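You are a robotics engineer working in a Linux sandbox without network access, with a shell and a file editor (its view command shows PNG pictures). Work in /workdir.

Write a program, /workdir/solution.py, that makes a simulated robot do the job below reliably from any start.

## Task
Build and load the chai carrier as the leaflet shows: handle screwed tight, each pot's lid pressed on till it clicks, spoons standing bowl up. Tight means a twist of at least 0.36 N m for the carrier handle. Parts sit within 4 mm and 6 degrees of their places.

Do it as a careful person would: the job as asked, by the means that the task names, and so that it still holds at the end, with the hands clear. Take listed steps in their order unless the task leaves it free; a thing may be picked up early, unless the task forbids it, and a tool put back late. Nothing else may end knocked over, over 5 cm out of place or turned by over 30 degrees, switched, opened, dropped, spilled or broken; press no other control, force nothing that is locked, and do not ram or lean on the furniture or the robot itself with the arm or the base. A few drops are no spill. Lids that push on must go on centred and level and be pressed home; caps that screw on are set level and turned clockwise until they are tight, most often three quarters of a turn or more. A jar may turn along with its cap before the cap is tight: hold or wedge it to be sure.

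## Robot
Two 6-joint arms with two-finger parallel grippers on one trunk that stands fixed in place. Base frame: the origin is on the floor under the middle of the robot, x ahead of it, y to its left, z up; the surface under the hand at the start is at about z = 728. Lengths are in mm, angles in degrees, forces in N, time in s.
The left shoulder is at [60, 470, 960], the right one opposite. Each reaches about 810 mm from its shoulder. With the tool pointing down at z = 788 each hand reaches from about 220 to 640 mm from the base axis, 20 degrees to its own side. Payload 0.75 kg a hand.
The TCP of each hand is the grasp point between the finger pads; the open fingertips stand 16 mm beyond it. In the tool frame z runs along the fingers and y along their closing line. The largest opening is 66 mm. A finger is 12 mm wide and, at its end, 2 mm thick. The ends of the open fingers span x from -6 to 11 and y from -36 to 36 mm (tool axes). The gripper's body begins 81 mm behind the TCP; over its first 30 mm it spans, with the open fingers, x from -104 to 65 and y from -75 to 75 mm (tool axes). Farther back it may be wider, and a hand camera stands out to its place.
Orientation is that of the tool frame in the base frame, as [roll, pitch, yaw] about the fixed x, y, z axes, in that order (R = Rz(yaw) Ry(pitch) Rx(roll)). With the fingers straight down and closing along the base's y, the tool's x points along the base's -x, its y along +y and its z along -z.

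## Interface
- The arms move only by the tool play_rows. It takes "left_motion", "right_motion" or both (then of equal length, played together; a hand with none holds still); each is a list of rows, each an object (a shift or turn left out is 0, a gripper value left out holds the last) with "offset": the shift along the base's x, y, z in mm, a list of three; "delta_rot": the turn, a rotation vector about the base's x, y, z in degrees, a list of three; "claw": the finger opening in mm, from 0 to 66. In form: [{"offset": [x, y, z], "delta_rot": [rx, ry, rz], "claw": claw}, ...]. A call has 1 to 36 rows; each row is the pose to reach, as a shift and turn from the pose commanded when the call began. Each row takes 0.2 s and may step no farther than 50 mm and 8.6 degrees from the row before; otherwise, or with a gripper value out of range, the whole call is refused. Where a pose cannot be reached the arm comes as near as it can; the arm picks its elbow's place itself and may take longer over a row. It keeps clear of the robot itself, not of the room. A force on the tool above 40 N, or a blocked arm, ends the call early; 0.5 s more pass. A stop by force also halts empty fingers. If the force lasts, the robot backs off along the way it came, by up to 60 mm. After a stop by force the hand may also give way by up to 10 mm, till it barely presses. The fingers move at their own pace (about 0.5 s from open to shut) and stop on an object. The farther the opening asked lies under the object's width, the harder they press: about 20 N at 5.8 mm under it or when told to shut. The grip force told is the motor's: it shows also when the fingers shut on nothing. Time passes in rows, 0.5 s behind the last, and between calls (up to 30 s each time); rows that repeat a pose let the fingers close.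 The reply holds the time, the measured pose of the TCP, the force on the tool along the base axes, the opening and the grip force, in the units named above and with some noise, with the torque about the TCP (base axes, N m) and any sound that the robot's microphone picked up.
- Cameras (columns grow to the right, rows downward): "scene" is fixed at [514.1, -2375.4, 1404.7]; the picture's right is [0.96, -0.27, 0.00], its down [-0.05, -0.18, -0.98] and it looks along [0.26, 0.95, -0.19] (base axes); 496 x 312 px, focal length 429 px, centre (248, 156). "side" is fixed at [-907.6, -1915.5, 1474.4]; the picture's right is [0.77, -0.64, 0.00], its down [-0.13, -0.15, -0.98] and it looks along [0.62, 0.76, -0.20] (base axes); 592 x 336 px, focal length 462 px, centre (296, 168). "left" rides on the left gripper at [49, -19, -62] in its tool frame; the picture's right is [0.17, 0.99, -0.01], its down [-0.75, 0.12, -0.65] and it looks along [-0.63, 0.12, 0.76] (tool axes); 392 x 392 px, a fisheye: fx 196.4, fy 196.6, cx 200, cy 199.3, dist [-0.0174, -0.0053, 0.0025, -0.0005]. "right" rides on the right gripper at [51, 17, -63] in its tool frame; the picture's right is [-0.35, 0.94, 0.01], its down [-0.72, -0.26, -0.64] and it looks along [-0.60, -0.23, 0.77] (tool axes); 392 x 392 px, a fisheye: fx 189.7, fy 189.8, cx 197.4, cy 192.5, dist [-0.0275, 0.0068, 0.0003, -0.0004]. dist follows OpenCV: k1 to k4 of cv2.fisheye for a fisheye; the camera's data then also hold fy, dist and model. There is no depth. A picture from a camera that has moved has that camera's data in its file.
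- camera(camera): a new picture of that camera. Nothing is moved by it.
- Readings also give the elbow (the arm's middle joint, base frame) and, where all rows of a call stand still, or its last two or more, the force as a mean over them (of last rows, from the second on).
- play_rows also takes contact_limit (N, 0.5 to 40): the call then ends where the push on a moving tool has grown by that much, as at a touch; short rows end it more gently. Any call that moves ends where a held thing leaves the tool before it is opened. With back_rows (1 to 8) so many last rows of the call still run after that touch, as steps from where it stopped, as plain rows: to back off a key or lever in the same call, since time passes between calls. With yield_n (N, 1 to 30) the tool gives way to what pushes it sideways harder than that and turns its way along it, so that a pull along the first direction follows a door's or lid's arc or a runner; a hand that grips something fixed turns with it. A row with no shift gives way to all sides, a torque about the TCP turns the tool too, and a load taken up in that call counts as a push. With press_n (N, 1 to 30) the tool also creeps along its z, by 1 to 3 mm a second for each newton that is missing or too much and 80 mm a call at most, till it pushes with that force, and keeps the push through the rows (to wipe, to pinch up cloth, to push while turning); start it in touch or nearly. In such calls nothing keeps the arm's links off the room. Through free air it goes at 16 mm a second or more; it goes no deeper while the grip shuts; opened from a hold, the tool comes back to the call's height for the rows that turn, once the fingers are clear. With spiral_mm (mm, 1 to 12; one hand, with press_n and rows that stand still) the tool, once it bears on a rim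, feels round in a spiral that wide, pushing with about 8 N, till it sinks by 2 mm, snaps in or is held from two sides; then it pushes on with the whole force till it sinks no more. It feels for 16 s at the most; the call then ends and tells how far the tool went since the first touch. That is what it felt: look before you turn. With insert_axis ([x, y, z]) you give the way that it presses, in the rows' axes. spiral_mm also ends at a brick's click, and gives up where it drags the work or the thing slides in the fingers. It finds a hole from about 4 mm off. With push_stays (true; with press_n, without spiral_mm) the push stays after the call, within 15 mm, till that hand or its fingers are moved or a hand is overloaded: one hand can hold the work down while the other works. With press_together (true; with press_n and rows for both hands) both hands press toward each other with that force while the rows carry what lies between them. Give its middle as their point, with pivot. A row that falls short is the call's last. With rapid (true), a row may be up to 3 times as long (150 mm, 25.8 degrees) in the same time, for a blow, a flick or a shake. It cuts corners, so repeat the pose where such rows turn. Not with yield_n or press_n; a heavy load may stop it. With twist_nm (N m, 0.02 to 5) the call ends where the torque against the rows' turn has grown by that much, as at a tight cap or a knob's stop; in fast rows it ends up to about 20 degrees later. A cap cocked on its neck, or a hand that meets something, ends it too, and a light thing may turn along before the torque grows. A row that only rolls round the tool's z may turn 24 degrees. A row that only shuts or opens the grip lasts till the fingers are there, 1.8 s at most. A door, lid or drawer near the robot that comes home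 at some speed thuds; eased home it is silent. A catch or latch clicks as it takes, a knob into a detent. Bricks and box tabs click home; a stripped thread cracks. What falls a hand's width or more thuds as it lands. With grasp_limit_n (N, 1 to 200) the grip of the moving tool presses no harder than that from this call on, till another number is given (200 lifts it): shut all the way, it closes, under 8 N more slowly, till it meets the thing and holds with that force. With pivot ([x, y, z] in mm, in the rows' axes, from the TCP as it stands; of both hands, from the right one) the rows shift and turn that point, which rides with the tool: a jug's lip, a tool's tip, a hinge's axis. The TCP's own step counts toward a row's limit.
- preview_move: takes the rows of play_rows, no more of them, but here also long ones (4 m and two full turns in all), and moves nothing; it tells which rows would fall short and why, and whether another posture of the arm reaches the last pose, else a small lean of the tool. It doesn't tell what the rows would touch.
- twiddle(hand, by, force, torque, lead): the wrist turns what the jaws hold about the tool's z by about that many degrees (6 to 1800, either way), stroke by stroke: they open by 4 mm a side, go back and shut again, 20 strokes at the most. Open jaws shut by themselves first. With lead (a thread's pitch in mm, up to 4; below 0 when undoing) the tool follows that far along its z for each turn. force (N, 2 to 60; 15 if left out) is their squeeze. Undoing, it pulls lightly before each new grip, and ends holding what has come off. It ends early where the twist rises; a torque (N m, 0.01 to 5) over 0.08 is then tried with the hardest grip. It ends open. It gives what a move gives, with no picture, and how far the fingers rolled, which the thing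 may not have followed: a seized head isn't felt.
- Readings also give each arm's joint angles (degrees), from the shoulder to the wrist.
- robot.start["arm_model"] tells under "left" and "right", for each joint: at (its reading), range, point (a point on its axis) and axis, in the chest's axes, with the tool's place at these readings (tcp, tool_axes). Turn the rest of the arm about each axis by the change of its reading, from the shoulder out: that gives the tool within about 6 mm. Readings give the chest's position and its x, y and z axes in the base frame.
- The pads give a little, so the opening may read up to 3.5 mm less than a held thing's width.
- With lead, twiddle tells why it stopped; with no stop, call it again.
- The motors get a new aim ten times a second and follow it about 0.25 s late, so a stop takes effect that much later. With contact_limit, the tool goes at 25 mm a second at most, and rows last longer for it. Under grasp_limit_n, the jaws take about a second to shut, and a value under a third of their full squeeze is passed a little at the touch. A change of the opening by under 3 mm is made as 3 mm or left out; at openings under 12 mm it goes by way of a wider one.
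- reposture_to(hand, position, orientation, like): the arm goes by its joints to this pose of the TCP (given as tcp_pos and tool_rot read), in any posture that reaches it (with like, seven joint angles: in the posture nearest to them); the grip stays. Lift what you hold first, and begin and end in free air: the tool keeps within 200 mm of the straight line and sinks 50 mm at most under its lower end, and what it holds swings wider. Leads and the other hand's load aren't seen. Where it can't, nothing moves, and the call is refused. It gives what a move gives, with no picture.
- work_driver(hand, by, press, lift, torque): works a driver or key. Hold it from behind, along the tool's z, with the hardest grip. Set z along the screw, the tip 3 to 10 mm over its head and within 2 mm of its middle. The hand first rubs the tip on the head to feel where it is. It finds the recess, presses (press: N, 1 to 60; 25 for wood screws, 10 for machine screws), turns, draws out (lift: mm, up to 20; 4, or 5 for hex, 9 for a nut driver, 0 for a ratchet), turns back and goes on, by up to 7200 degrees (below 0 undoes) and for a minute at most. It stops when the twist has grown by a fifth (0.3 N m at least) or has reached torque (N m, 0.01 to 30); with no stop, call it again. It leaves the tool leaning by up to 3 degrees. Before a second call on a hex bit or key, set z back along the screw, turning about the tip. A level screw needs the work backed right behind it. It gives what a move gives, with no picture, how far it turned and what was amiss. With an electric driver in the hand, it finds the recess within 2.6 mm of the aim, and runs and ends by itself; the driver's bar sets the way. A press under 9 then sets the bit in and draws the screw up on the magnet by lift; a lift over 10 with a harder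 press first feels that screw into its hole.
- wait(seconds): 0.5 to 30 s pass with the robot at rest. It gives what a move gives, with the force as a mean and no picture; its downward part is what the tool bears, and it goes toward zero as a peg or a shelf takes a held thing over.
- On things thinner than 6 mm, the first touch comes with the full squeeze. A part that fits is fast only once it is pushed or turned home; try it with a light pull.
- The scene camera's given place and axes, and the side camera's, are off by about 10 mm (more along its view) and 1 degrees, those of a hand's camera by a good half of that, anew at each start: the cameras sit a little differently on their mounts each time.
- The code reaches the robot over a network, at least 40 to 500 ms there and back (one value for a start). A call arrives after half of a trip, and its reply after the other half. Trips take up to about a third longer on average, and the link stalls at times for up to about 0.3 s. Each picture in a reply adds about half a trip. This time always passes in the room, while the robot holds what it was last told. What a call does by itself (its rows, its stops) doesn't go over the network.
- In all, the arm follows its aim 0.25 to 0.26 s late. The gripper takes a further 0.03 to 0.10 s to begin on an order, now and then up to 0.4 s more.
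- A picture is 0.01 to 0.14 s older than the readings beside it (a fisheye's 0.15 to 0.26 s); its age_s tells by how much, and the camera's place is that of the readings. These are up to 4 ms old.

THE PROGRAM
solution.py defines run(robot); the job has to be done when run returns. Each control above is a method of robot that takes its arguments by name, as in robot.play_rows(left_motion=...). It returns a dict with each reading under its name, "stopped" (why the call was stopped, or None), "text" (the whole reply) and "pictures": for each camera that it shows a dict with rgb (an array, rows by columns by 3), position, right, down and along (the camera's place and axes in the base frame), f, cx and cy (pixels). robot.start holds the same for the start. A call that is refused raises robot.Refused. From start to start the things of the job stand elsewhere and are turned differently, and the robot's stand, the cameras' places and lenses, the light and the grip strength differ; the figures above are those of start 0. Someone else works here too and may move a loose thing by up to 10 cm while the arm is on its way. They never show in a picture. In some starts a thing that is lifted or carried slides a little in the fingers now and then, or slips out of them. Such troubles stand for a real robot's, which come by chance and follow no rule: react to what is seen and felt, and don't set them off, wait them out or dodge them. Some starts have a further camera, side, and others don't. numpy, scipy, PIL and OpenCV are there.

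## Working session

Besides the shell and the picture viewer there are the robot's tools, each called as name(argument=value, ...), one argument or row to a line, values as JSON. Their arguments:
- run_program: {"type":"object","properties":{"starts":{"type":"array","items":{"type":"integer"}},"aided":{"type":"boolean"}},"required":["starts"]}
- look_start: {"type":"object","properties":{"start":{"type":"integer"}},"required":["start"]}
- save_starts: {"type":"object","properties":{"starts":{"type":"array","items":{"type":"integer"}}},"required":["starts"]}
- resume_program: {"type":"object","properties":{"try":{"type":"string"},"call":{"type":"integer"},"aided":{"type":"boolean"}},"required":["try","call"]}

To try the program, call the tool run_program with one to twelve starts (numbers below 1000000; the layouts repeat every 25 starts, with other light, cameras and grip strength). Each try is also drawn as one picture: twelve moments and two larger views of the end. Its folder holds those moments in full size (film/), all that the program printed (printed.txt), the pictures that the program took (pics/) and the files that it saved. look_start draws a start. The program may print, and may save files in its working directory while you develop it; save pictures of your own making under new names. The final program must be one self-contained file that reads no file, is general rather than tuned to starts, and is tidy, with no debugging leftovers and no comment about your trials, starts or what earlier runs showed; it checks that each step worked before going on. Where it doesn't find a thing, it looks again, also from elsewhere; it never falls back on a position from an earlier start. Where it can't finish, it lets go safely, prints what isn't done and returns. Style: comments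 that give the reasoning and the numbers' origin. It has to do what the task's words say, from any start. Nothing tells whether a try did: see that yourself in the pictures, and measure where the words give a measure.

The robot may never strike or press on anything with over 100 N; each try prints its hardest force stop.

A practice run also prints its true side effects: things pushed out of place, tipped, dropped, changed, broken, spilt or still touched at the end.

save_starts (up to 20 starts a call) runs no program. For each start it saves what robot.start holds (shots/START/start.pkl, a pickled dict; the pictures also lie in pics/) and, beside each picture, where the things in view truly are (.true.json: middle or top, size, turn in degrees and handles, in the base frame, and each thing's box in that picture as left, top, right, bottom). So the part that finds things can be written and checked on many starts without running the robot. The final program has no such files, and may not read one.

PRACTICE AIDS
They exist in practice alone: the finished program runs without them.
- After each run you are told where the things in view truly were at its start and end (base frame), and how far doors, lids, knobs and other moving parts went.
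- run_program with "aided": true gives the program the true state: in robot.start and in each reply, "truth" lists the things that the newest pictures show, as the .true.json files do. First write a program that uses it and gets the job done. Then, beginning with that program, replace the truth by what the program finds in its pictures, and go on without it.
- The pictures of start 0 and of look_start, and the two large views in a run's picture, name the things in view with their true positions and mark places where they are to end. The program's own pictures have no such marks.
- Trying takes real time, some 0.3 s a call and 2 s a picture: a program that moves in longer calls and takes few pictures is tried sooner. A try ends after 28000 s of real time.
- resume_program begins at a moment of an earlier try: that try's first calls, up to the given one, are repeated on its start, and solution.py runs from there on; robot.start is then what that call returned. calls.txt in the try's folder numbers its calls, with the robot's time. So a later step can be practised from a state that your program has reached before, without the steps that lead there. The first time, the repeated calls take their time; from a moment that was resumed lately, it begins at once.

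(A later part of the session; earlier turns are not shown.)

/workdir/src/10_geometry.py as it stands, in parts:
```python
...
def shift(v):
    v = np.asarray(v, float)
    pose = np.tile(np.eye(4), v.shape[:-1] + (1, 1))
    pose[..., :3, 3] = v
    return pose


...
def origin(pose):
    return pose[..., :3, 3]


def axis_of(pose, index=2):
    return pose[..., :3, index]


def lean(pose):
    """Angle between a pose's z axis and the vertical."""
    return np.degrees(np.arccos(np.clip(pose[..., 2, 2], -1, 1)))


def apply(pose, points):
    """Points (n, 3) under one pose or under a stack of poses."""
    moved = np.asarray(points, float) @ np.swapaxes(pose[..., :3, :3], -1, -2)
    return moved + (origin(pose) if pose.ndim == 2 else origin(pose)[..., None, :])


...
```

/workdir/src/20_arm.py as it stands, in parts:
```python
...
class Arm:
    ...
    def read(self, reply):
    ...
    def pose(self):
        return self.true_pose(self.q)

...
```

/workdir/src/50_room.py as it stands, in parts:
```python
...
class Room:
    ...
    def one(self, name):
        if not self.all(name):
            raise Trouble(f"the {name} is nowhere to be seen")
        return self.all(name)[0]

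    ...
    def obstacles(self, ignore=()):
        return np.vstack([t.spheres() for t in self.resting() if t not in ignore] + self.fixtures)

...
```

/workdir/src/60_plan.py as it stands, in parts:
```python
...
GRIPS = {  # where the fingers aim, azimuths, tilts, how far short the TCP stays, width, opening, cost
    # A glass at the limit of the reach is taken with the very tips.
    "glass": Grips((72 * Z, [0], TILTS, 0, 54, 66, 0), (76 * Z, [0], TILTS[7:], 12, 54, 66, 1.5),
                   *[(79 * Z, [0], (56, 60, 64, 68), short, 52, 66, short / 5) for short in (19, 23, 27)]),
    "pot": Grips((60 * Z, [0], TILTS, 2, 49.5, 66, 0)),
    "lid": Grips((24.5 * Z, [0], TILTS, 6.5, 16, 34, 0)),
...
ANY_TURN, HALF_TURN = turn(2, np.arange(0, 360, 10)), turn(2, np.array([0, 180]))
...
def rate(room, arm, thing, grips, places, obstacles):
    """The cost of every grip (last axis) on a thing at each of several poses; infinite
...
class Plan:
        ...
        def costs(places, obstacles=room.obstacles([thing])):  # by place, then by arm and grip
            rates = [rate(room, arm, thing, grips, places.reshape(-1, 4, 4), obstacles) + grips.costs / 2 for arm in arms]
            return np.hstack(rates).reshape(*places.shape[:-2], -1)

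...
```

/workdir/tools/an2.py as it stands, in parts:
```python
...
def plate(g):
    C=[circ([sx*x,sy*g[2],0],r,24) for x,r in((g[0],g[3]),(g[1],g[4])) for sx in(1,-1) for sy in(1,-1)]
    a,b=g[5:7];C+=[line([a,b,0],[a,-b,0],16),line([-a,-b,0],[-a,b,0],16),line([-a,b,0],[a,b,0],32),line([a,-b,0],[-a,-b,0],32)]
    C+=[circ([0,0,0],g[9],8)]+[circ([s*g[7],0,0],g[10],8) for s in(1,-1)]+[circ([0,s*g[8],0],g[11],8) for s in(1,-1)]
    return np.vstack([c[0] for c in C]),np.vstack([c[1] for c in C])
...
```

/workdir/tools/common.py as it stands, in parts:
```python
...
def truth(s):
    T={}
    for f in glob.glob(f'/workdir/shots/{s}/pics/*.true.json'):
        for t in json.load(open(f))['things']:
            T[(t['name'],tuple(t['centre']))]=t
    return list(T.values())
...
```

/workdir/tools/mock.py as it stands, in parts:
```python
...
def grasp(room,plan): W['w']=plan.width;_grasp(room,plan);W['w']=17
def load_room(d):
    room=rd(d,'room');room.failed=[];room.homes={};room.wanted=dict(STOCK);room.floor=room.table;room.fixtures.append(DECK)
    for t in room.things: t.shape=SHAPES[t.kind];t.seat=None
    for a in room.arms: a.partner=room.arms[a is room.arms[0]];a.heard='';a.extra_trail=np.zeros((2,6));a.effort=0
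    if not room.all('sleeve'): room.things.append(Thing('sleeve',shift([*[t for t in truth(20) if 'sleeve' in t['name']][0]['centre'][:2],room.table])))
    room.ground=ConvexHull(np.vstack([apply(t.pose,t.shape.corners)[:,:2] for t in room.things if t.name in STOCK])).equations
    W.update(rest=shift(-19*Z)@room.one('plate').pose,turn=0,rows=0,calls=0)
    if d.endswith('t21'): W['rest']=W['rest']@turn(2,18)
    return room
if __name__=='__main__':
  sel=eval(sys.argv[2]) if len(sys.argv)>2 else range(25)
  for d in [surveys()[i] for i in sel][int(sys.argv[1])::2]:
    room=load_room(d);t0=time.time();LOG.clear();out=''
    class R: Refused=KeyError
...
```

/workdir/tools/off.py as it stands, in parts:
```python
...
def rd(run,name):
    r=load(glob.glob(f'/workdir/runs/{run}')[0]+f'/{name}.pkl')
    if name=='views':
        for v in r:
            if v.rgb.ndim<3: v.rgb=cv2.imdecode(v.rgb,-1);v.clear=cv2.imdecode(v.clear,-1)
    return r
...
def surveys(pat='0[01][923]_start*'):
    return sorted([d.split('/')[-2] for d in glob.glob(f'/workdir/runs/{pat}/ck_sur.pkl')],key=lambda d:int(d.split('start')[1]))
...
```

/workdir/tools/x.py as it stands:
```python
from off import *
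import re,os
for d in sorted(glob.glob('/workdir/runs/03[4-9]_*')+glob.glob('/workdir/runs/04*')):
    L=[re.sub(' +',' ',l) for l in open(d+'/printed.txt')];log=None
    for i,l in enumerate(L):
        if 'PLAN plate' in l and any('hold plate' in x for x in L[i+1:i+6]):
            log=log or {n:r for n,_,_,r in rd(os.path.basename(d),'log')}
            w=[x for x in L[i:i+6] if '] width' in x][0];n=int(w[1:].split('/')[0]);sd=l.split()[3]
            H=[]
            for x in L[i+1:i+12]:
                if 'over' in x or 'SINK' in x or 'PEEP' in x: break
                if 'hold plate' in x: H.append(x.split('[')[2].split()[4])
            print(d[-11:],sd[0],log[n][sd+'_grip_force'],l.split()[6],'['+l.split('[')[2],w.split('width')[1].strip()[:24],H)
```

```bash
cd /workdir/tools && sed -i "s|^    L=\[re.sub|    if not os.path.exists(d+'/log.pkl'): continue\n    L=[re.sub|" x.py && python3 x.py | sort -k3,3n | cut -c1-120
```

```text
/037_start0 l 19.6 7.0 [-89. -38.2 4.8]  25.3 [-0.6 -1.9 -0.4 0.2 ['8.', '0.7']
/040_start0 l 19.7 12.0 [ 0. 43.7 3.8]  47.2 [ 0.4 0.7 1.3 -0. 0 ['-12.7', '-17.4', '-0.4', '0.']
040_start12 l 19.8 18.0 [-54.2 0. 3.4]  27.3 [ 0.9 0.1 -0.9 0.2  ['-10.3', '-6.6', '-6.', '-6.8']
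/038_start0 l 19.9 14.0 [ -0. -39. 4.9]  47.2 [-0.8 -2.1 0.1 0.3  ['9.7', '12.4']
/041_start0 l 20.0 16.0 [ -0. -39.3 5. ]  47.2 [ 0.2 0.7 1.4 -0.3  ['13.7', '14.7', '1.9', '0.8']
041_start12 r 20.2 22.0 [ -0. -39.9 5. ]  47.3 [-1.3 0.6 0.1 -0.2  ['13.8', '9.8', '3.2', '0.1']
041_start26 r 20.7 20.0 [ -0. -44.4 3.3]  47.2 [ 1.5 -0.7 0.8 0.1  ['-10.5', '-10.6', '1.', '-0.1', '-0.1']
041_start40 r 24.1 24.0 [ -0. -44.7 3. ]  47.0 [-0.7 0.8 1.6 -0.3  ['-13.9', '-3.7', '0.2', '-0.1', '-0.']
039_start13 l 26.2 42.0 [ -0. -42.2 4.6]  47.3 [-0.1 -1.5 0. 0. 0. ['23.5', '-0.1', '-0.']
040_start13 l 26.3 36.0 [ -0. -41.5 4.8]  47.0 [-0.3 -1.1 0.4 0.1  ['0.5', '0.', '0.', '0.2']
041_start13 l 26.5 32.0 [ -0. -45.3 2.3]  47.3 [ 1.1 1.5 -1.3 -0.5 ['-13.4', '-0.', '-0.1', '-0.1', '0.']
041_start28 r 28.0 18.0 [ 0. 44.2 3.4]  47.2 [ 0.5 1. -0.9 0. -0 ['-3.3', '-3.8', '0.7']
041_start28 r 28.0 21.79 [-0. 39.7 5. ]  45.6 [ 1.7 -3.1 4. 0.4 0 ['14.3', '12.6', '-0.1']
/039_start8 r 30.7 14.02 [ -0. -43.9 3.7]  46.9 [ 0.3 -1.5 -0.9 0.2 ['-0.3', '0.', '1.2']
/039_start8 r 30.8 21.01 [-49.8 0. 5. ]  26.9 [ 0.7 0.2 0.5 -0.1  ['-0.1', '0.1', '-1.3']
/039_start8 r 30.9 14.01 [ 0. 43.9 3.7]  46.9 [ 0.6 -0.2 1.2 0.1  ['-13.4', '-3.4', '1.2', '-2.5']
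/040_start8 r 30.9 14.0 [ 0. 43.9 3.7]  46.9 [ 0.7 -0.1 1.3 0.2  ['-0.1', '0.', '0.', '-0.3']
039_start10 l 31.0 7.0 [ -0. -38.2 4.8]  47.1 [-0.3 0.5 0.5 0.1 0 ['3.9', '0.1', '0.']
/038_start6 l 31.1 21.0 [ -0. -39.8 5. ]  47.0 [-0. -1.1 0.9 0.1 - ['-0.1', '0.3']
040_start21 r 31.1 24.0 [54.7 -0. 3. ]  27.3 [ 2.2 0.7 -0.3 -0.1 ['0.2', '-0.1', '-0.1', '-0.']
/039_start8 r 31.6 14.0 [ -0. -39. 4.9]  46.9 [ 0.7 0.3 0.5 0.1 - ['0.4', '0.2', '0.']
039_start23 r 32.2 7.0 [ -0. -38.2 4.8]  47.1 [-1.2 1. -0.3 -0.4  ['-0.1', '0.1', '0.', '0.']
041_start41 l 32.4 0.0 [ -0. -37.5 4.5]  46.3 [-1.3 -0.7 0.8 -0.  ['-0.3', '0.1', '-0.1']
040_start14 r 32.6 18.0 [ -0. -44.2 3.4]  47.1 [ 2.1 -0.9 0.1 0.1  ['-0.1', '-0.1', '0.', '-0.']
/038_start5 l 32.7 21.0 [ -0. -39.8 5. ]  47.0 [-0.9 -1. -0.5 0. 0 ['0.1', '0.1']
/038_start3 l 32.8 14.0 [ -0. -39. 4.9]  47.0 [-2.6 -2.1 -1.4 0.6 ['0.', '0.1']
/038_start9 r 32.8 21.0 [ -0. -39.8 5. ]  47.1 [-2. 1.2 0.4 -0.1 - ['0.', '0.1']
/040_start7 r 32.9 4.0 [ 0. 42.9 4.3]  47.1 [ 0.7 -0.1 -0.8 -0. ['-0.4', '0.1', '-0.', '-0.']
/039_start7 r 33.1 0.0 [-0. 37.5 4.5]  47.1 [ 0.8 -1.5 -1.7 0.2 ['-0.2', '0.1', '0.1']
/037_start2 l 33.2 0.0 [-47.5 0. 4.5]  27.0 [-0.3 0.5 -0.6 -0.1 ['0.1', '-0.']
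/037_start2 l 33.2 0.14 [ -0. -37.5 4.5]  47.0 [-0.4 0.8 -0.9 0.2  ['0.2', '0.1']
041_start38 r 33.2 30.0 [ -0. -45.2 2.4]  47.1 [ 0.9 -0.5 0.1 0.4  ['-0.2', '-0.1', '1.3', '-0.2', '-0.1']
040_start24 r 33.3 26.0 [54.9 -0. 2.8]  27.1 [ 2.3 0.4 0.2 -0.1  ['0.2', '-0.1', '-0.', '-0.1']
/037_start2 l 33.6 7.07 [53.2 -0. 4.2]  27.0 [ 1. 0.6 0.9 -0. 0. ['-1.9', '-0.4']
/037_start3 l 33.7 14.0 [ -0. -39. 4.9]  47.0 [-1.4 -0.5 -1.1 -0. ['0.', '0.2']
```

save_starts(
  starts=[25,50,75,100,125,46,71,96,121,146,63,88,113,45,70,95,32,57,82,107],
)

```text
shots/25: start.pkl, pics/000_scene.true.json, pics/000_right.true.json, pics/000_left.true.json, pics/000_side.true.json
shots/50: start.pkl, pics/000_scene.true.json, pics/000_right.true.json, pics/000_left.true.json, pics/000_side.true.json
shots/75: start.pkl, pics/000_scene.true.json, pics/000_right.true.json, pics/000_left.true.json, pics/000_side.true.json
shots/100: start.pkl, pics/000_scene.true.json, pics/000_right.true.json, pics/000_left.true.json, pics/000_side.true.json
shots/125: start.pkl, pics/000_scene.true.json, pics/000_right.true.json, pics/000_left.true.json, pics/000_side.true.json
shots/46: start.pkl, pics/000_scene.true.json, pics/000_right.true.json, pics/000_left.true.json, pics/000_side.true.json
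shots/71: start.pkl, pics/000_scene.true.json, pics/000_right.true.json, pics/000_left.true.json, pics/000_side.true.json
shots/96: start.pkl, pics/000_scene.true.json, pics/000_right.true.json, pics/000_left.true.json, pics/000_side.true.json
shots/121: start.pkl, pics/000_scene.true.json, pics/000_right.true.json, pics/000_left.true.json, pics/000_side.true.json
shots/146: start.pkl, pics/000_scene.true.json, pics/000_right.true.json, pics/000_left.true.json, pics/000_side.true.json
shots/63: start.pkl, pics/000_scene.true.json, pics/000_right.true.json, pics/000_left.true.json, pics/000_side.true.json
shots/88: start.pkl, pics/000_scene.true.json, pics/000_right.true.json, pics/000_left.true.json, pics/000_side.true.json
shots/113: start.pkl, pics/000_scene.true.json, pics/000_right.true.json, pics/000_left.true.json, pics/000_side.true.json
shots/45: start.pkl, pics/000_scene.true.json, pics/000_right.true.json, pics/000_left.true.json, pics/000_side.true.json
shots/70: start.pkl, pics/000_scene.true.json, pics/000_right.true.json, pics/000_left.true.json, pics/000_side.true.json
shots/95: start.pkl, pics/000_scene.true.json, pics/000_right.true.json, pics/000_left.true.json, pics/000_side.true.json
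shots/32: start.pkl, pics/000_scene.true.json, pics/000_right.true.json, pics/000_left.true.json, pics/000_side.true.json
shots/57: start.pkl, pics/000_scene.true.json, pics/000_right.true.json, pics/000_left.true.json, pics/000_side.true.json
shots/82: start.pkl, pics/000_scene.true.json, pics/000_right.true.json, pics/000_left.true.json, pics/000_side.true.json
shots/107: start.pkl, pics/000_scene.true.json, pics/000_right.true.json, pics/000_left.true.json, pics/000_side.true.json
```

```bash
cd /workdir && cat tools/common.py | head -30; cat > tools/x.py <<'E'
from off import *
import os,collections
D=collections.defaultdict(list)
for s in sorted(map(int,os.listdir('/workdir/shots'))):
    T={t['name']:t for t in truth(s)}
    if 'carrier base' in T: D[s%25].append((s,*map(int,T['carrier base']['centre'][:2]),int(T['carrier base']['yaw'])))
for k in D: print(k,*D[k])
E
cd tools; python3 x.py
```

```text
import json,glob,pickle,numpy as np,cv2
def truth(s):
    T={}
    for f in glob.glob(f'/workdir/shots/{s}/pics/*.true.json'):
        for t in json.load(open(f))['things']:
            T[(t['name'],tuple(t['centre']))]=t
    return list(T.values())
def start(s): return pickle.load(open(f'/workdir/shots/{s}/start.pkl','rb'))
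def save(n,rgb,k=1):
    if k!=1: rgb=cv2.resize(rgb,None,fx=k,fy=k,interpolation=cv2.INTER_CUBIC)
    cv2.imwrite('/workdir/view/'+n+'.png',rgb[...,::-1] if rgb.ndim==3 else rgb)
def grid(ims,n):
    ims=list(ims)
    h=max(i.shape[0] for i in ims);w=max(i.shape[1] for i in ims)
    ims=[np.pad(i if i.ndim==3 else np.dstack([i]*3),((0,h-i.shape[0]),(0,w-i.shape[1]),(0,0))) for i in ims]
    while len(ims)%n: ims.append(ims[0]*0)
    return np.vstack([np.hstack(ims[i:i+n]) for i in range(0,len(ims),n)])
0 (0, 554, 19, -101) (25, 554, 19, -101) (50, 554, 19, -101) (75, 554, 19, -101) (100, 554, 19, -101) (125, 554, 19, -101)
1 (1, 566, -40, -84) (26, 566, -40, -84)
2 (2, 549, 136, -90) (27, 569, 38, -90)
3 (3, 553, 61, -95)
4 (4, 549, 4, -84)
5 (5, 625, 115, -91)
6 (6, 534, 23, -91)
7 (7, 487, -118, 81) (32, 487, -118, 81) (57, 487, -118, 81) (82, 487, -118, 81) (107, 487, -118, 81)
8 (8, 542, -37, -89)
9 (9, 550, -30, -94)
10 (10, 538, 106, -79)
11 (11, 561, 24, -92)
12 (12, 555, 8, -80)
13 (13, 610, 28, -88) (63, 510, 25, -88) (88, 510, 25, -88) (113, 510, 25, -88)
14 (14, 567, 1, -63)
15 (15, 512, 19, -81)
16 (16, 544, 133, -86)
17 (17, 556, 44, -93)
18 (18, 598, -67, -85)
19 (19, 569, 105, -95)
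20 (20, 592, -99, -91) (45, 592, -99, -91) (70, 592, -99, -91) (95, 592, -99, -91)
21 (21, 588, -49, -100) (46, 597, 51, -100) (71, 597, 51, -100) (96, 597, 51, -100) (121, 597, 51, -100) (146, 597, 51, -100)
22 (22, 602, -69, -89)
23 (23, 564, -111, -87)
24 (24, 574, -21, -92)
```

save_starts(
  starts=[28,29,30,31,33,34,35,36,37,38,39,40,41,42,43,44,47,48,49,51],
)

```text
shots/28: start.pkl, pics/000_scene.true.json, pics/000_right.true.json, pics/000_left.true.json, pics/000_side.true.json
shots/29: start.pkl, pics/000_scene.true.json, pics/000_right.true.json, pics/000_left.true.json, pics/000_side.true.json
shots/30: start.pkl, pics/000_scene.true.json, pics/000_right.true.json, pics/000_left.true.json, pics/000_side.true.json
shots/31: start.pkl, pics/000_scene.true.json, pics/000_right.true.json, pics/000_left.true.json, pics/000_side.true.json
shots/33: start.pkl, pics/000_scene.true.json, pics/000_right.true.json, pics/000_left.true.json, pics/000_side.true.json
shots/34: start.pkl, pics/000_scene.true.json, pics/000_right.true.json, pics/000_left.true.json, pics/000_side.true.json
shots/35: start.pkl, pics/000_scene.true.json, pics/000_right.true.json, pics/000_left.true.json, pics/000_side.true.json
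shots/36: start.pkl, pics/000_scene.true.json, pics/000_right.true.json, pics/000_left.true.json, pics/000_side.true.json
shots/37: start.pkl, pics/000_scene.true.json, pics/000_right.true.json, pics/000_left.true.json, pics/000_side.true.json
shots/38: start.pkl, pics/000_scene.true.json, pics/000_right.true.json, pics/000_left.true.json, pics/000_side.true.json
shots/39: start.pkl, pics/000_scene.true.json, pics/000_right.true.json, pics/000_left.true.json, pics/000_side.true.json
shots/40: start.pkl, pics/000_scene.true.json, pics/000_right.true.json, pics/000_left.true.json, pics/000_side.true.json
shots/41: start.pkl, pics/000_scene.true.json, pics/000_right.true.json, pics/000_left.true.json, pics/000_side.true.json
shots/42: start.pkl, pics/000_scene.true.json, pics/000_right.true.json, pics/000_left.true.json, pics/000_side.true.json
shots/43: start.pkl, pics/000_scene.true.json, pics/000_right.true.json, pics/000_left.true.json, pics/000_side.true.json
shots/44: start.pkl, pics/000_scene.true.json, pics/000_right.true.json, pics/000_left.true.json, pics/000_side.true.json
shots/47: start.pkl, pics/000_scene.true.json, pics/000_right.true.json, pics/000_left.true.json, pics/000_side.true.json
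shots/48: start.pkl, pics/000_scene.true.json, pics/000_right.true.json, pics/000_left.true.json, pics/000_side.true.json
shots/49: start.pkl, pics/000_scene.true.json, pics/000_right.true.json, pics/000_left.true.json, pics/000_side.true.json
shots/51: start.pkl, pics/000_scene.true.json, pics/000_right.true.json, pics/000_left.true.json, pics/000_side.true.json
```

save_starts(
  starts=[52,53,54,55,56,58,59,60,61,62,64,65,66,67,68,69,72,73,74,80],
)

```text
shots/52: start.pkl, pics/000_scene.true.json, pics/000_right.true.json, pics/000_left.true.json, pics/000_side.true.json
shots/53: start.pkl, pics/000_scene.true.json, pics/000_right.true.json, pics/000_left.true.json, pics/000_side.true.json
shots/54: start.pkl, pics/000_scene.true.json, pics/000_right.true.json, pics/000_left.true.json, pics/000_side.true.json
shots/55: start.pkl, pics/000_scene.true.json, pics/000_right.true.json, pics/000_left.true.json, pics/000_side.true.json
shots/56: start.pkl, pics/000_scene.true.json, pics/000_right.true.json, pics/000_left.true.json, pics/000_side.true.json
shots/58: start.pkl, pics/000_scene.true.json, pics/000_right.true.json, pics/000_left.true.json, pics/000_side.true.json
shots/59: start.pkl, pics/000_scene.true.json, pics/000_right.true.json, pics/000_left.true.json, pics/000_side.true.json
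shots/60: start.pkl, pics/000_scene.true.json, pics/000_right.true.json, pics/000_left.true.json, pics/000_side.true.json
shots/61: start.pkl, pics/000_scene.true.json, pics/000_right.true.json, pics/000_left.true.json, pics/000_side.true.json
shots/62: start.pkl, pics/000_scene.true.json, pics/000_right.true.json, pics/000_left.true.json, pics/000_side.true.json
shots/64: start.pkl, pics/000_scene.true.json, pics/000_right.true.json, pics/000_left.true.json, pics/000_side.true.json
shots/65: start.pkl, pics/000_scene.true.json, pics/000_right.true.json, pics/000_left.true.json, pics/000_side.true.json
shots/66: start.pkl, pics/000_scene.true.json, pics/000_right.true.json, pics/000_left.true.json, pics/000_side.true.json
shots/67: start.pkl, pics/000_scene.true.json, pics/000_right.true.json, pics/000_left.true.json, pics/000_side.true.json
shots/68: start.pkl, pics/000_scene.true.json, pics/000_right.true.json, pics/000_left.true.json, pics/000_side.true.json
shots/69: start.pkl, pics/000_scene.true.json, pics/000_right.true.json, pics/000_left.true.json, pics/000_side.true.json
shots/72: start.pkl, pics/000_scene.true.json, pics/000_right.true.json, pics/000_left.true.json, pics/000_side.true.json
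shots/73: start.pkl, pics/000_scene.true.json, pics/000_right.true.json, pics/000_left.true.json, pics/000_side.true.json
shots/74: start.pkl, pics/000_scene.true.json, pics/000_right.true.json, pics/000_left.true.json, pics/000_side.true.json
shots/80: start.pkl, pics/000_scene.true.json, pics/000_right.true.json, pics/000_left.true.json, pics/000_side.true.json
```

```bash
cd /workdir/tools; python3 x.py
```

```text
0 (0, 554, 19, -101) (25, 554, 19, -101) (50, 554, 19, -101) (75, 554, 19, -101) (100, 554, 19, -101) (125, 554, 19, -101)
1 (1, 566, -40, -84) (26, 566, -40, -84) (51, 566, -40, -84)
2 (2, 549, 136, -90) (27, 569, 38, -90) (52, 569, 39, -90)
3 (3, 553, 61, -95) (28, 551, -39, -95) (53, 553, 61, -95)
4 (4, 549, 4, -84) (29, 549, 4, -84) (54, 549, 4, -84)
5 (5, 625, 115, -91) (30, 562, -29, -91) (55, 607, -84, -91) (80, 607, -84, -91)
6 (6, 534, 23, -91) (31, 534, 23, -91) (56, 534, 23, -91)
7 (7, 487, -118, 81) (32, 487, -118, 81) (57, 487, -118, 81) (82, 487, -118, 81) (107, 487, -118, 81)
8 (8, 542, -37, -89) (33, 542, -37, -89) (58, 542, -37, -89)
9 (9, 550, -30, -94) (34, 550, -30, -94) (59, 550, -30, -94)
10 (10, 538, 106, -79) (35, 538, 106, -79) (60, 538, 106, -79)
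11 (11, 561, 24, -92) (36, 561, 24, -92) (61, 561, 24, -92)
12 (12, 555, 8, -80) (37, 555, 8, -80) (62, 555, 8, -80)
13 (13, 610, 28, -88) (38, 613, -72, -88) (63, 510, 25, -88) (88, 510, 25, -88) (113, 510, 25, -88)
14 (14, 567, 1, -63) (39, 567, 1, -63) (64, 531, 147, -63)
15 (15, 512, 19, -81) (40, 566, -26, -81) (65, 566, -26, -81)
16 (16, 544, 133, -86) (41, 544, 133, -86) (66, 544, 133, -86)
17 (17, 556, 44, -93) (42, 556, 44, -93) (67, 556, 44, -93)
18 (18, 598, -67, -85) (43, 598, -67, -85) (68, 580, 32, -85)
19 (19, 569, 105, -95) (44, 569, 105, -95) (69, 569, 105, -95)
20 (20, 592, -99, -91) (45, 592, -99, -91) (70, 592, -99, -91) (95, 592, -99, -91)
21 (21, 588, -49, -100) (46, 597, 51, -100) (71, 597, 51, -100) (96, 597, 51, -100) (121, 597, 51, -100) (146, 597, 51, -100)
22 (22, 602, -69, -89) (47, 602, -69, -89) (72, 602, -69, -89)
23 (23, 564, -111, -87) (48, 564, -110, -87) (73, 564, -111, -87)
24 (24, 574, -21, -92) (49, 574, -22, -92) (74, 574, -22, -92)
```

```bash
cd /workdir/tools; cat > e.py <<'E'
s=open('mock.py').read()
s=s.replace('''def load_room(d):
    room=rd(d,'room');''','''ALL=[*range(25),27,28,30,55,38,63,64,40,68,46]
def load_room(s):
    d=surveys()[s%25];room=rd(d,'room')
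    c=lambda s:np.array([t for t in truth(s) if t['name']=='carrier base'][0]['centre']);dv=(c(s)-c(s%25))*[1,1,0]
    for t in room.things: t.pose=shift(dv)@t.pose
    room.fixtures=[f+np.r_[dv,0] for f in room.fixtures];room.centre=room.centre+dv
    ''')
s=s.replace("else range(25)","else ALL").replace("for d in [surveys()[i] for i in sel][int(sys.argv[1])::2]:\n    room=load_room(d);","for s in sel[int(sys.argv[1])::2]:\n    room=load_room(s);d=f'start{s}';")
open('mock.py','w').write(s)
E
python3 e.py; sed -n '/^def rate/,/^def free_spots/p' ../src/60_plan.py; grep -n -A8 "^def aimed" ../src/*.py; cat > x.py <<'E'
__name__='x'
exec(open('mock.py').read())
G=GRIPS['plate']
def sub_(m):
    g=copy.copy(G);g.poses,g.costs,g.widths,g.openings=G.poses[m],G.costs[m]*0,G.widths[m],G.openings[m];return g
o=origin(G.poses);z=axis_of(G.poses);x=axis_of(G.poses,0)
web=np.abs(o[:,1])>30;inward=(z*o)[:,:2].sum(1)<1e-6;high=(x*o)[:,:2].sum(1)<0;tilt=180-lean(G.poses)
for s in ALL:
    room=load_room(s);base,plate=room.one('base'),room.one('plate');room.one('sleeve').pose=base.pose@shift(4*Z);room.one('sleeve').seat=shift(4*Z)
    T=base.pose@shift(41*Z)@HALF_TURN;out=[]
    for arm in room.arms:
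      for m in (web&inward&high,web&inward&~high):
        g=sub_(m);ob=room.obstacles([plate])
        a=rate(room,arm,plate,g,plate.pose@HALF_TURN,ob);b=rate(room,arm,plate,g,T,ob)
        a=a[np.argmin(apply(plate.pose@HALF_TURN,[[0,40,0]])[:,0,0])];b=b[np.argmin(apply(T,[[0,40,0]])[:,0,0])]
        f=lambda c:(f'{tilt[m][c<6].min():2.0f}-{tilt[m][c<6].max():2.0f}' if (c<6).any() else '  -  ')
        out.append(f(a)+'>'+f(b))
    print(f'{s:2}',origin(plate.pose)[:2].round(),origin(base.pose)[:2].round(),'L hi',out[0],'lo',out[1],'| R hi',out[2],'lo',out[3])
E
python3 x.py
```

```text
def rate(room, arm, thing, grips, places, obstacles):
    """The cost of every grip (last axis) on a thing at each of several poses; infinite
    where the hand cannot get there, or cannot come and go freely."""
    stroke = STROKE[thing.kind]
    reserve = 0 if arm.held is thing else 2.5  # a grip never comes out quite as planned
    poses = places[:, None] @ grips.poses
    stops = np.array([poses, poses @ shift(-BACK / 2 * Z), poses @ shift(-BACK * Z),
                      *[shift(stroke * part * Z) @ poses for part in (1 / 3, 2 / 3, 1)]])
    q, far = backward(arm.shoulder, stops)
    # Room to the limits for later corrections, roughly in millimetres at the fingers.
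    spare = np.minimum(q - arm.zeros - JOINT_LOW, JOINT_HIGH + arm.zeros - q) * [4, 4, 2, 0.6, 0.6, 0.6]
    spare = np.minimum(spare.min(-1), WRIST_REACH - far).min(0)
    body = hand_pieces(arm)
    ok = (spare > reserve) & (np.abs(q - q[0]).max((0, -1)) < 35) & (clearance(grips.poses, body, thing.shape.spheres) > reserve)
    gap = np.full(ok.shape, -2.0)
    gap[ok] = clearance(stops[:, ok].reshape(-1, 4, 4), body, obstacles, room.table).reshape(len(stops), -1).min(0) - 4
    for opening in np.unique(grips.openings):
        some = (gap > -2) & (grips.openings == opening)
        fingers = clearance(stops[:, some].reshape(-1, 4, 4), finger_pieces(opening), obstacles, room.table)
        gap[some] = np.minimum(gap[some], fingers.reshape(len(stops), -1).min(0))
    cost = 1.5 * np.exp(-gap / 5) + np.exp(-np.abs(spare) / 8) + (q[0, ..., 3] / 110)**2 + (q[0, ..., 5] / 300)**2
    cost += 0.7 * np.exp(-np.abs(WRIST_REACH - far[0]) / 20)  # a stretched arm is less steady
    if thing.kind == "rest":  # held by one end, it comes down some millimetres off at the other
        around = clearance(places, thing.shape.pieces, obstacles)[:, None]
        cost += 3 * np.exp(-around / 5)
    for pose in room.failed:  # what has gone wrong once is tried another way
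        cost += np.exp(-norm(origin(poses) - origin(pose)) / 60 - norm(norm(poses[..., :3, :3] - pose[:3, :3])) / 0.6)
    return np.where(gap > reserve - 2, cost, np.inf)


def free_spots(room, thing, obstacles, least_gap=10):
../src/10_geometry.py:107:def aimed(point, azimuth, tilt, roll=0.0):
../src/10_geometry.py-108-    """Tool pose whose fingers point `tilt` off straight down, toward `azimuth`.
../src/10_geometry.py-109-    Without roll the closing line is level and the hand's camera is underneath."""
../src/10_geometry.py-110-    return shift(point) @ turn(2, azimuth) @ turn(1, 180.0 - np.asarray(tilt)) @ turn(2, roll)
../src/10_geometry.py-111-
../src/10_geometry.py-112-
../src/10_geometry.py-113-def slopes_of(function, values, step=0.01):
../src/10_geometry.py-114-    """A function's value and its derivatives, the latter along a new last axis."""
../src/10_geometry.py-115-    nudged = [function(values + step * row) for row in np.eye(len(values))]
 0 [337.   5.] [552.  24.] L hi  0- 2>12-42 lo  0-20>14-42 | R hi  0- 2>  -   lo  0-18>  -  
 1 [376. -46.] [563. -45.] L hi  0-22>  -   lo  0-42>  -   | R hi  0-22>12-42 lo  0-42>14-42
 2 [345. 141.] [547. 135.] L hi  0- 6> 0-42 lo  0-24> 0-42 | R hi   -  >  -   lo   -  >  -  
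 3 [366.  29.] [549.  61.] L hi  0-18> 6-42 lo  0-42> 6-42 | R hi  0-18>  -   lo  0-40>  -  
 4 [371. -21.] [547.   8.] L hi  0-20>28-42 lo  0-42>30-42 | R hi  0-20>22-42 lo  0-42>24-42
 5 [449. 144.] [623. 113.] L hi  0-42>12-42 lo  0-42>14-42 | R hi   -  >  -   lo   -  >  -  
 6 [351. -29.] [535.  26.] L hi  0-10>12-42 lo  0-24>14-42 | R hi  0-10>34-42 lo  0-24>36-42
 7 [308. -80.] [ 483. -115.] L hi   -  >  -   lo   -  >  -   | R hi   -  > 0-42 lo   -  > 0-42
 8 [362. -69.] [544. -46.] L hi  6-16>  -   lo  8-42>  -   | R hi  0-16>10-42 lo  0-40>10-42
 9 [356.   3.] [547. -28.] L hi  0-10>34-42 lo  0-32>36-42 | R hi  0-10>16-42 lo  0-32>18-42
10 [348.  85.] [536. 102.] L hi  0- 8> 0-42 lo  0-24> 0-42 | R hi  4- 8>  -   lo  4-24>  -  
11 [380.  38.] [558.  22.] L hi  0-22>18-42 lo  0-42>20-42 | R hi  0-22>  -   lo  0-42>  -  
12 [356.  -5.] [551.  10.] L hi  0-10>  -   lo  0-34>  -   | R hi  0-10>20-42 lo  0-38>22-42
13 [409.  40.] [609.  37.] L hi  0-32>32-42 lo  0-42>34-42 | R hi  0-32>  -   lo  2-42>  -  
14 [376. -47.] [568.  -0.] L hi   -  >  -   lo   -  >  -   | R hi  0-20>18-42 lo  0-42>20-42
15 [340.  -2.] [514.  16.] L hi  0- 2>16-42 lo  0-20>18-42 | R hi  0- 2>16-42 lo  0-18>18-42
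16 [337.  98.] [552. 136.] L hi  0- 0> 0-42 lo  0-18> 0-42 | R hi   -  >  -   lo 16-18>  -  
17 [375.  23.] [560.  44.] L hi  0-22>12-42 lo  0-42>14-42 | R hi  0-22>  -   lo  0-42>  -  
18 [ 392. -104.] [599. -66.] L hi   -  >  -   lo   -  >  -   | R hi  0-26>16-42 lo  0-42>18-42
19 [365. 120.] [566. 103.] L hi  0-16> 0-42 lo  0-42> 0-42 | R hi   -  >  -   lo   -  >  -  
20 [ 397. -141.] [ 585. -105.] L hi   -  >  -   lo   -  >  -   | R hi  0-26> 6-42 lo  0-42> 8-42
21 [399. -22.] [593. -50.] L hi  0-30>  -   lo  0-42>  -   | R hi  0-30>32-42 lo  0-42>34-42
22 [420. -85.] [599. -68.] L hi   -  >  -   lo   -  >  -   | R hi  0-34>18-42 lo  0-42>18-42
23 [ 380. -108.] [ 561. -113.] L hi   -  >  -   lo   -  >  -   | R hi  0-22> 0-42 lo  0-42> 0-42
24 [369. -39.] [569. -23.] L hi  0-18>  -   lo  0-42>  -   | R hi  0-18>24-42 lo  0-42>24-42
27 [365.  43.] [567.  37.] L hi  0-16>18-42 lo  0-42>20-42 | R hi  0-16>  -   lo  0-42>  -  
28 [364. -71.] [547. -39.] L hi  4-18>38-42 lo  6-42>40-42 | R hi  0-18>14-42 lo  0-36>16-42
30 [386.   0.] [560. -31.] L hi  0-26>  -   lo  0-42>  -   | R hi  0-26>18-42 lo  0-42>20-42
55 [431. -55.] [605. -86.] L hi 12-38>  -   lo 14-42>  -   | R hi  0-38>16-42 lo  0-42>18-42
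38 [412. -60.] [612. -63.] L hi 14-34>  -   lo 16-42>  -   | R hi  0-34>22-42 lo  0-42>22-42
63 [309.  37.] [509.  34.] L hi   -  > 4-42 lo  0- 0> 4-42 | R hi   -  >24-42 lo  0- 2>26-42
64 [340.  99.] [532. 146.] L hi  0- 0> 0-42 lo  0-34> 0-42 | R hi   -  >  -   lo  8-22>  -  
40 [394. -47.] [568. -29.] L hi  8-26>  -   lo 10-42>  -   | R hi  0-26>16-42 lo  0-42>18-42
68 [374.  -5.] [581.  33.] L hi  0-20>26-42 lo  0-42>28-42 | R hi  0-20>  -   lo  0-42>  -  
46 [408.  78.] [602.  50.] L hi  0-32>20-42 lo  0-42>22-42 | R hi   -  >  -   lo   -  >  -  
```

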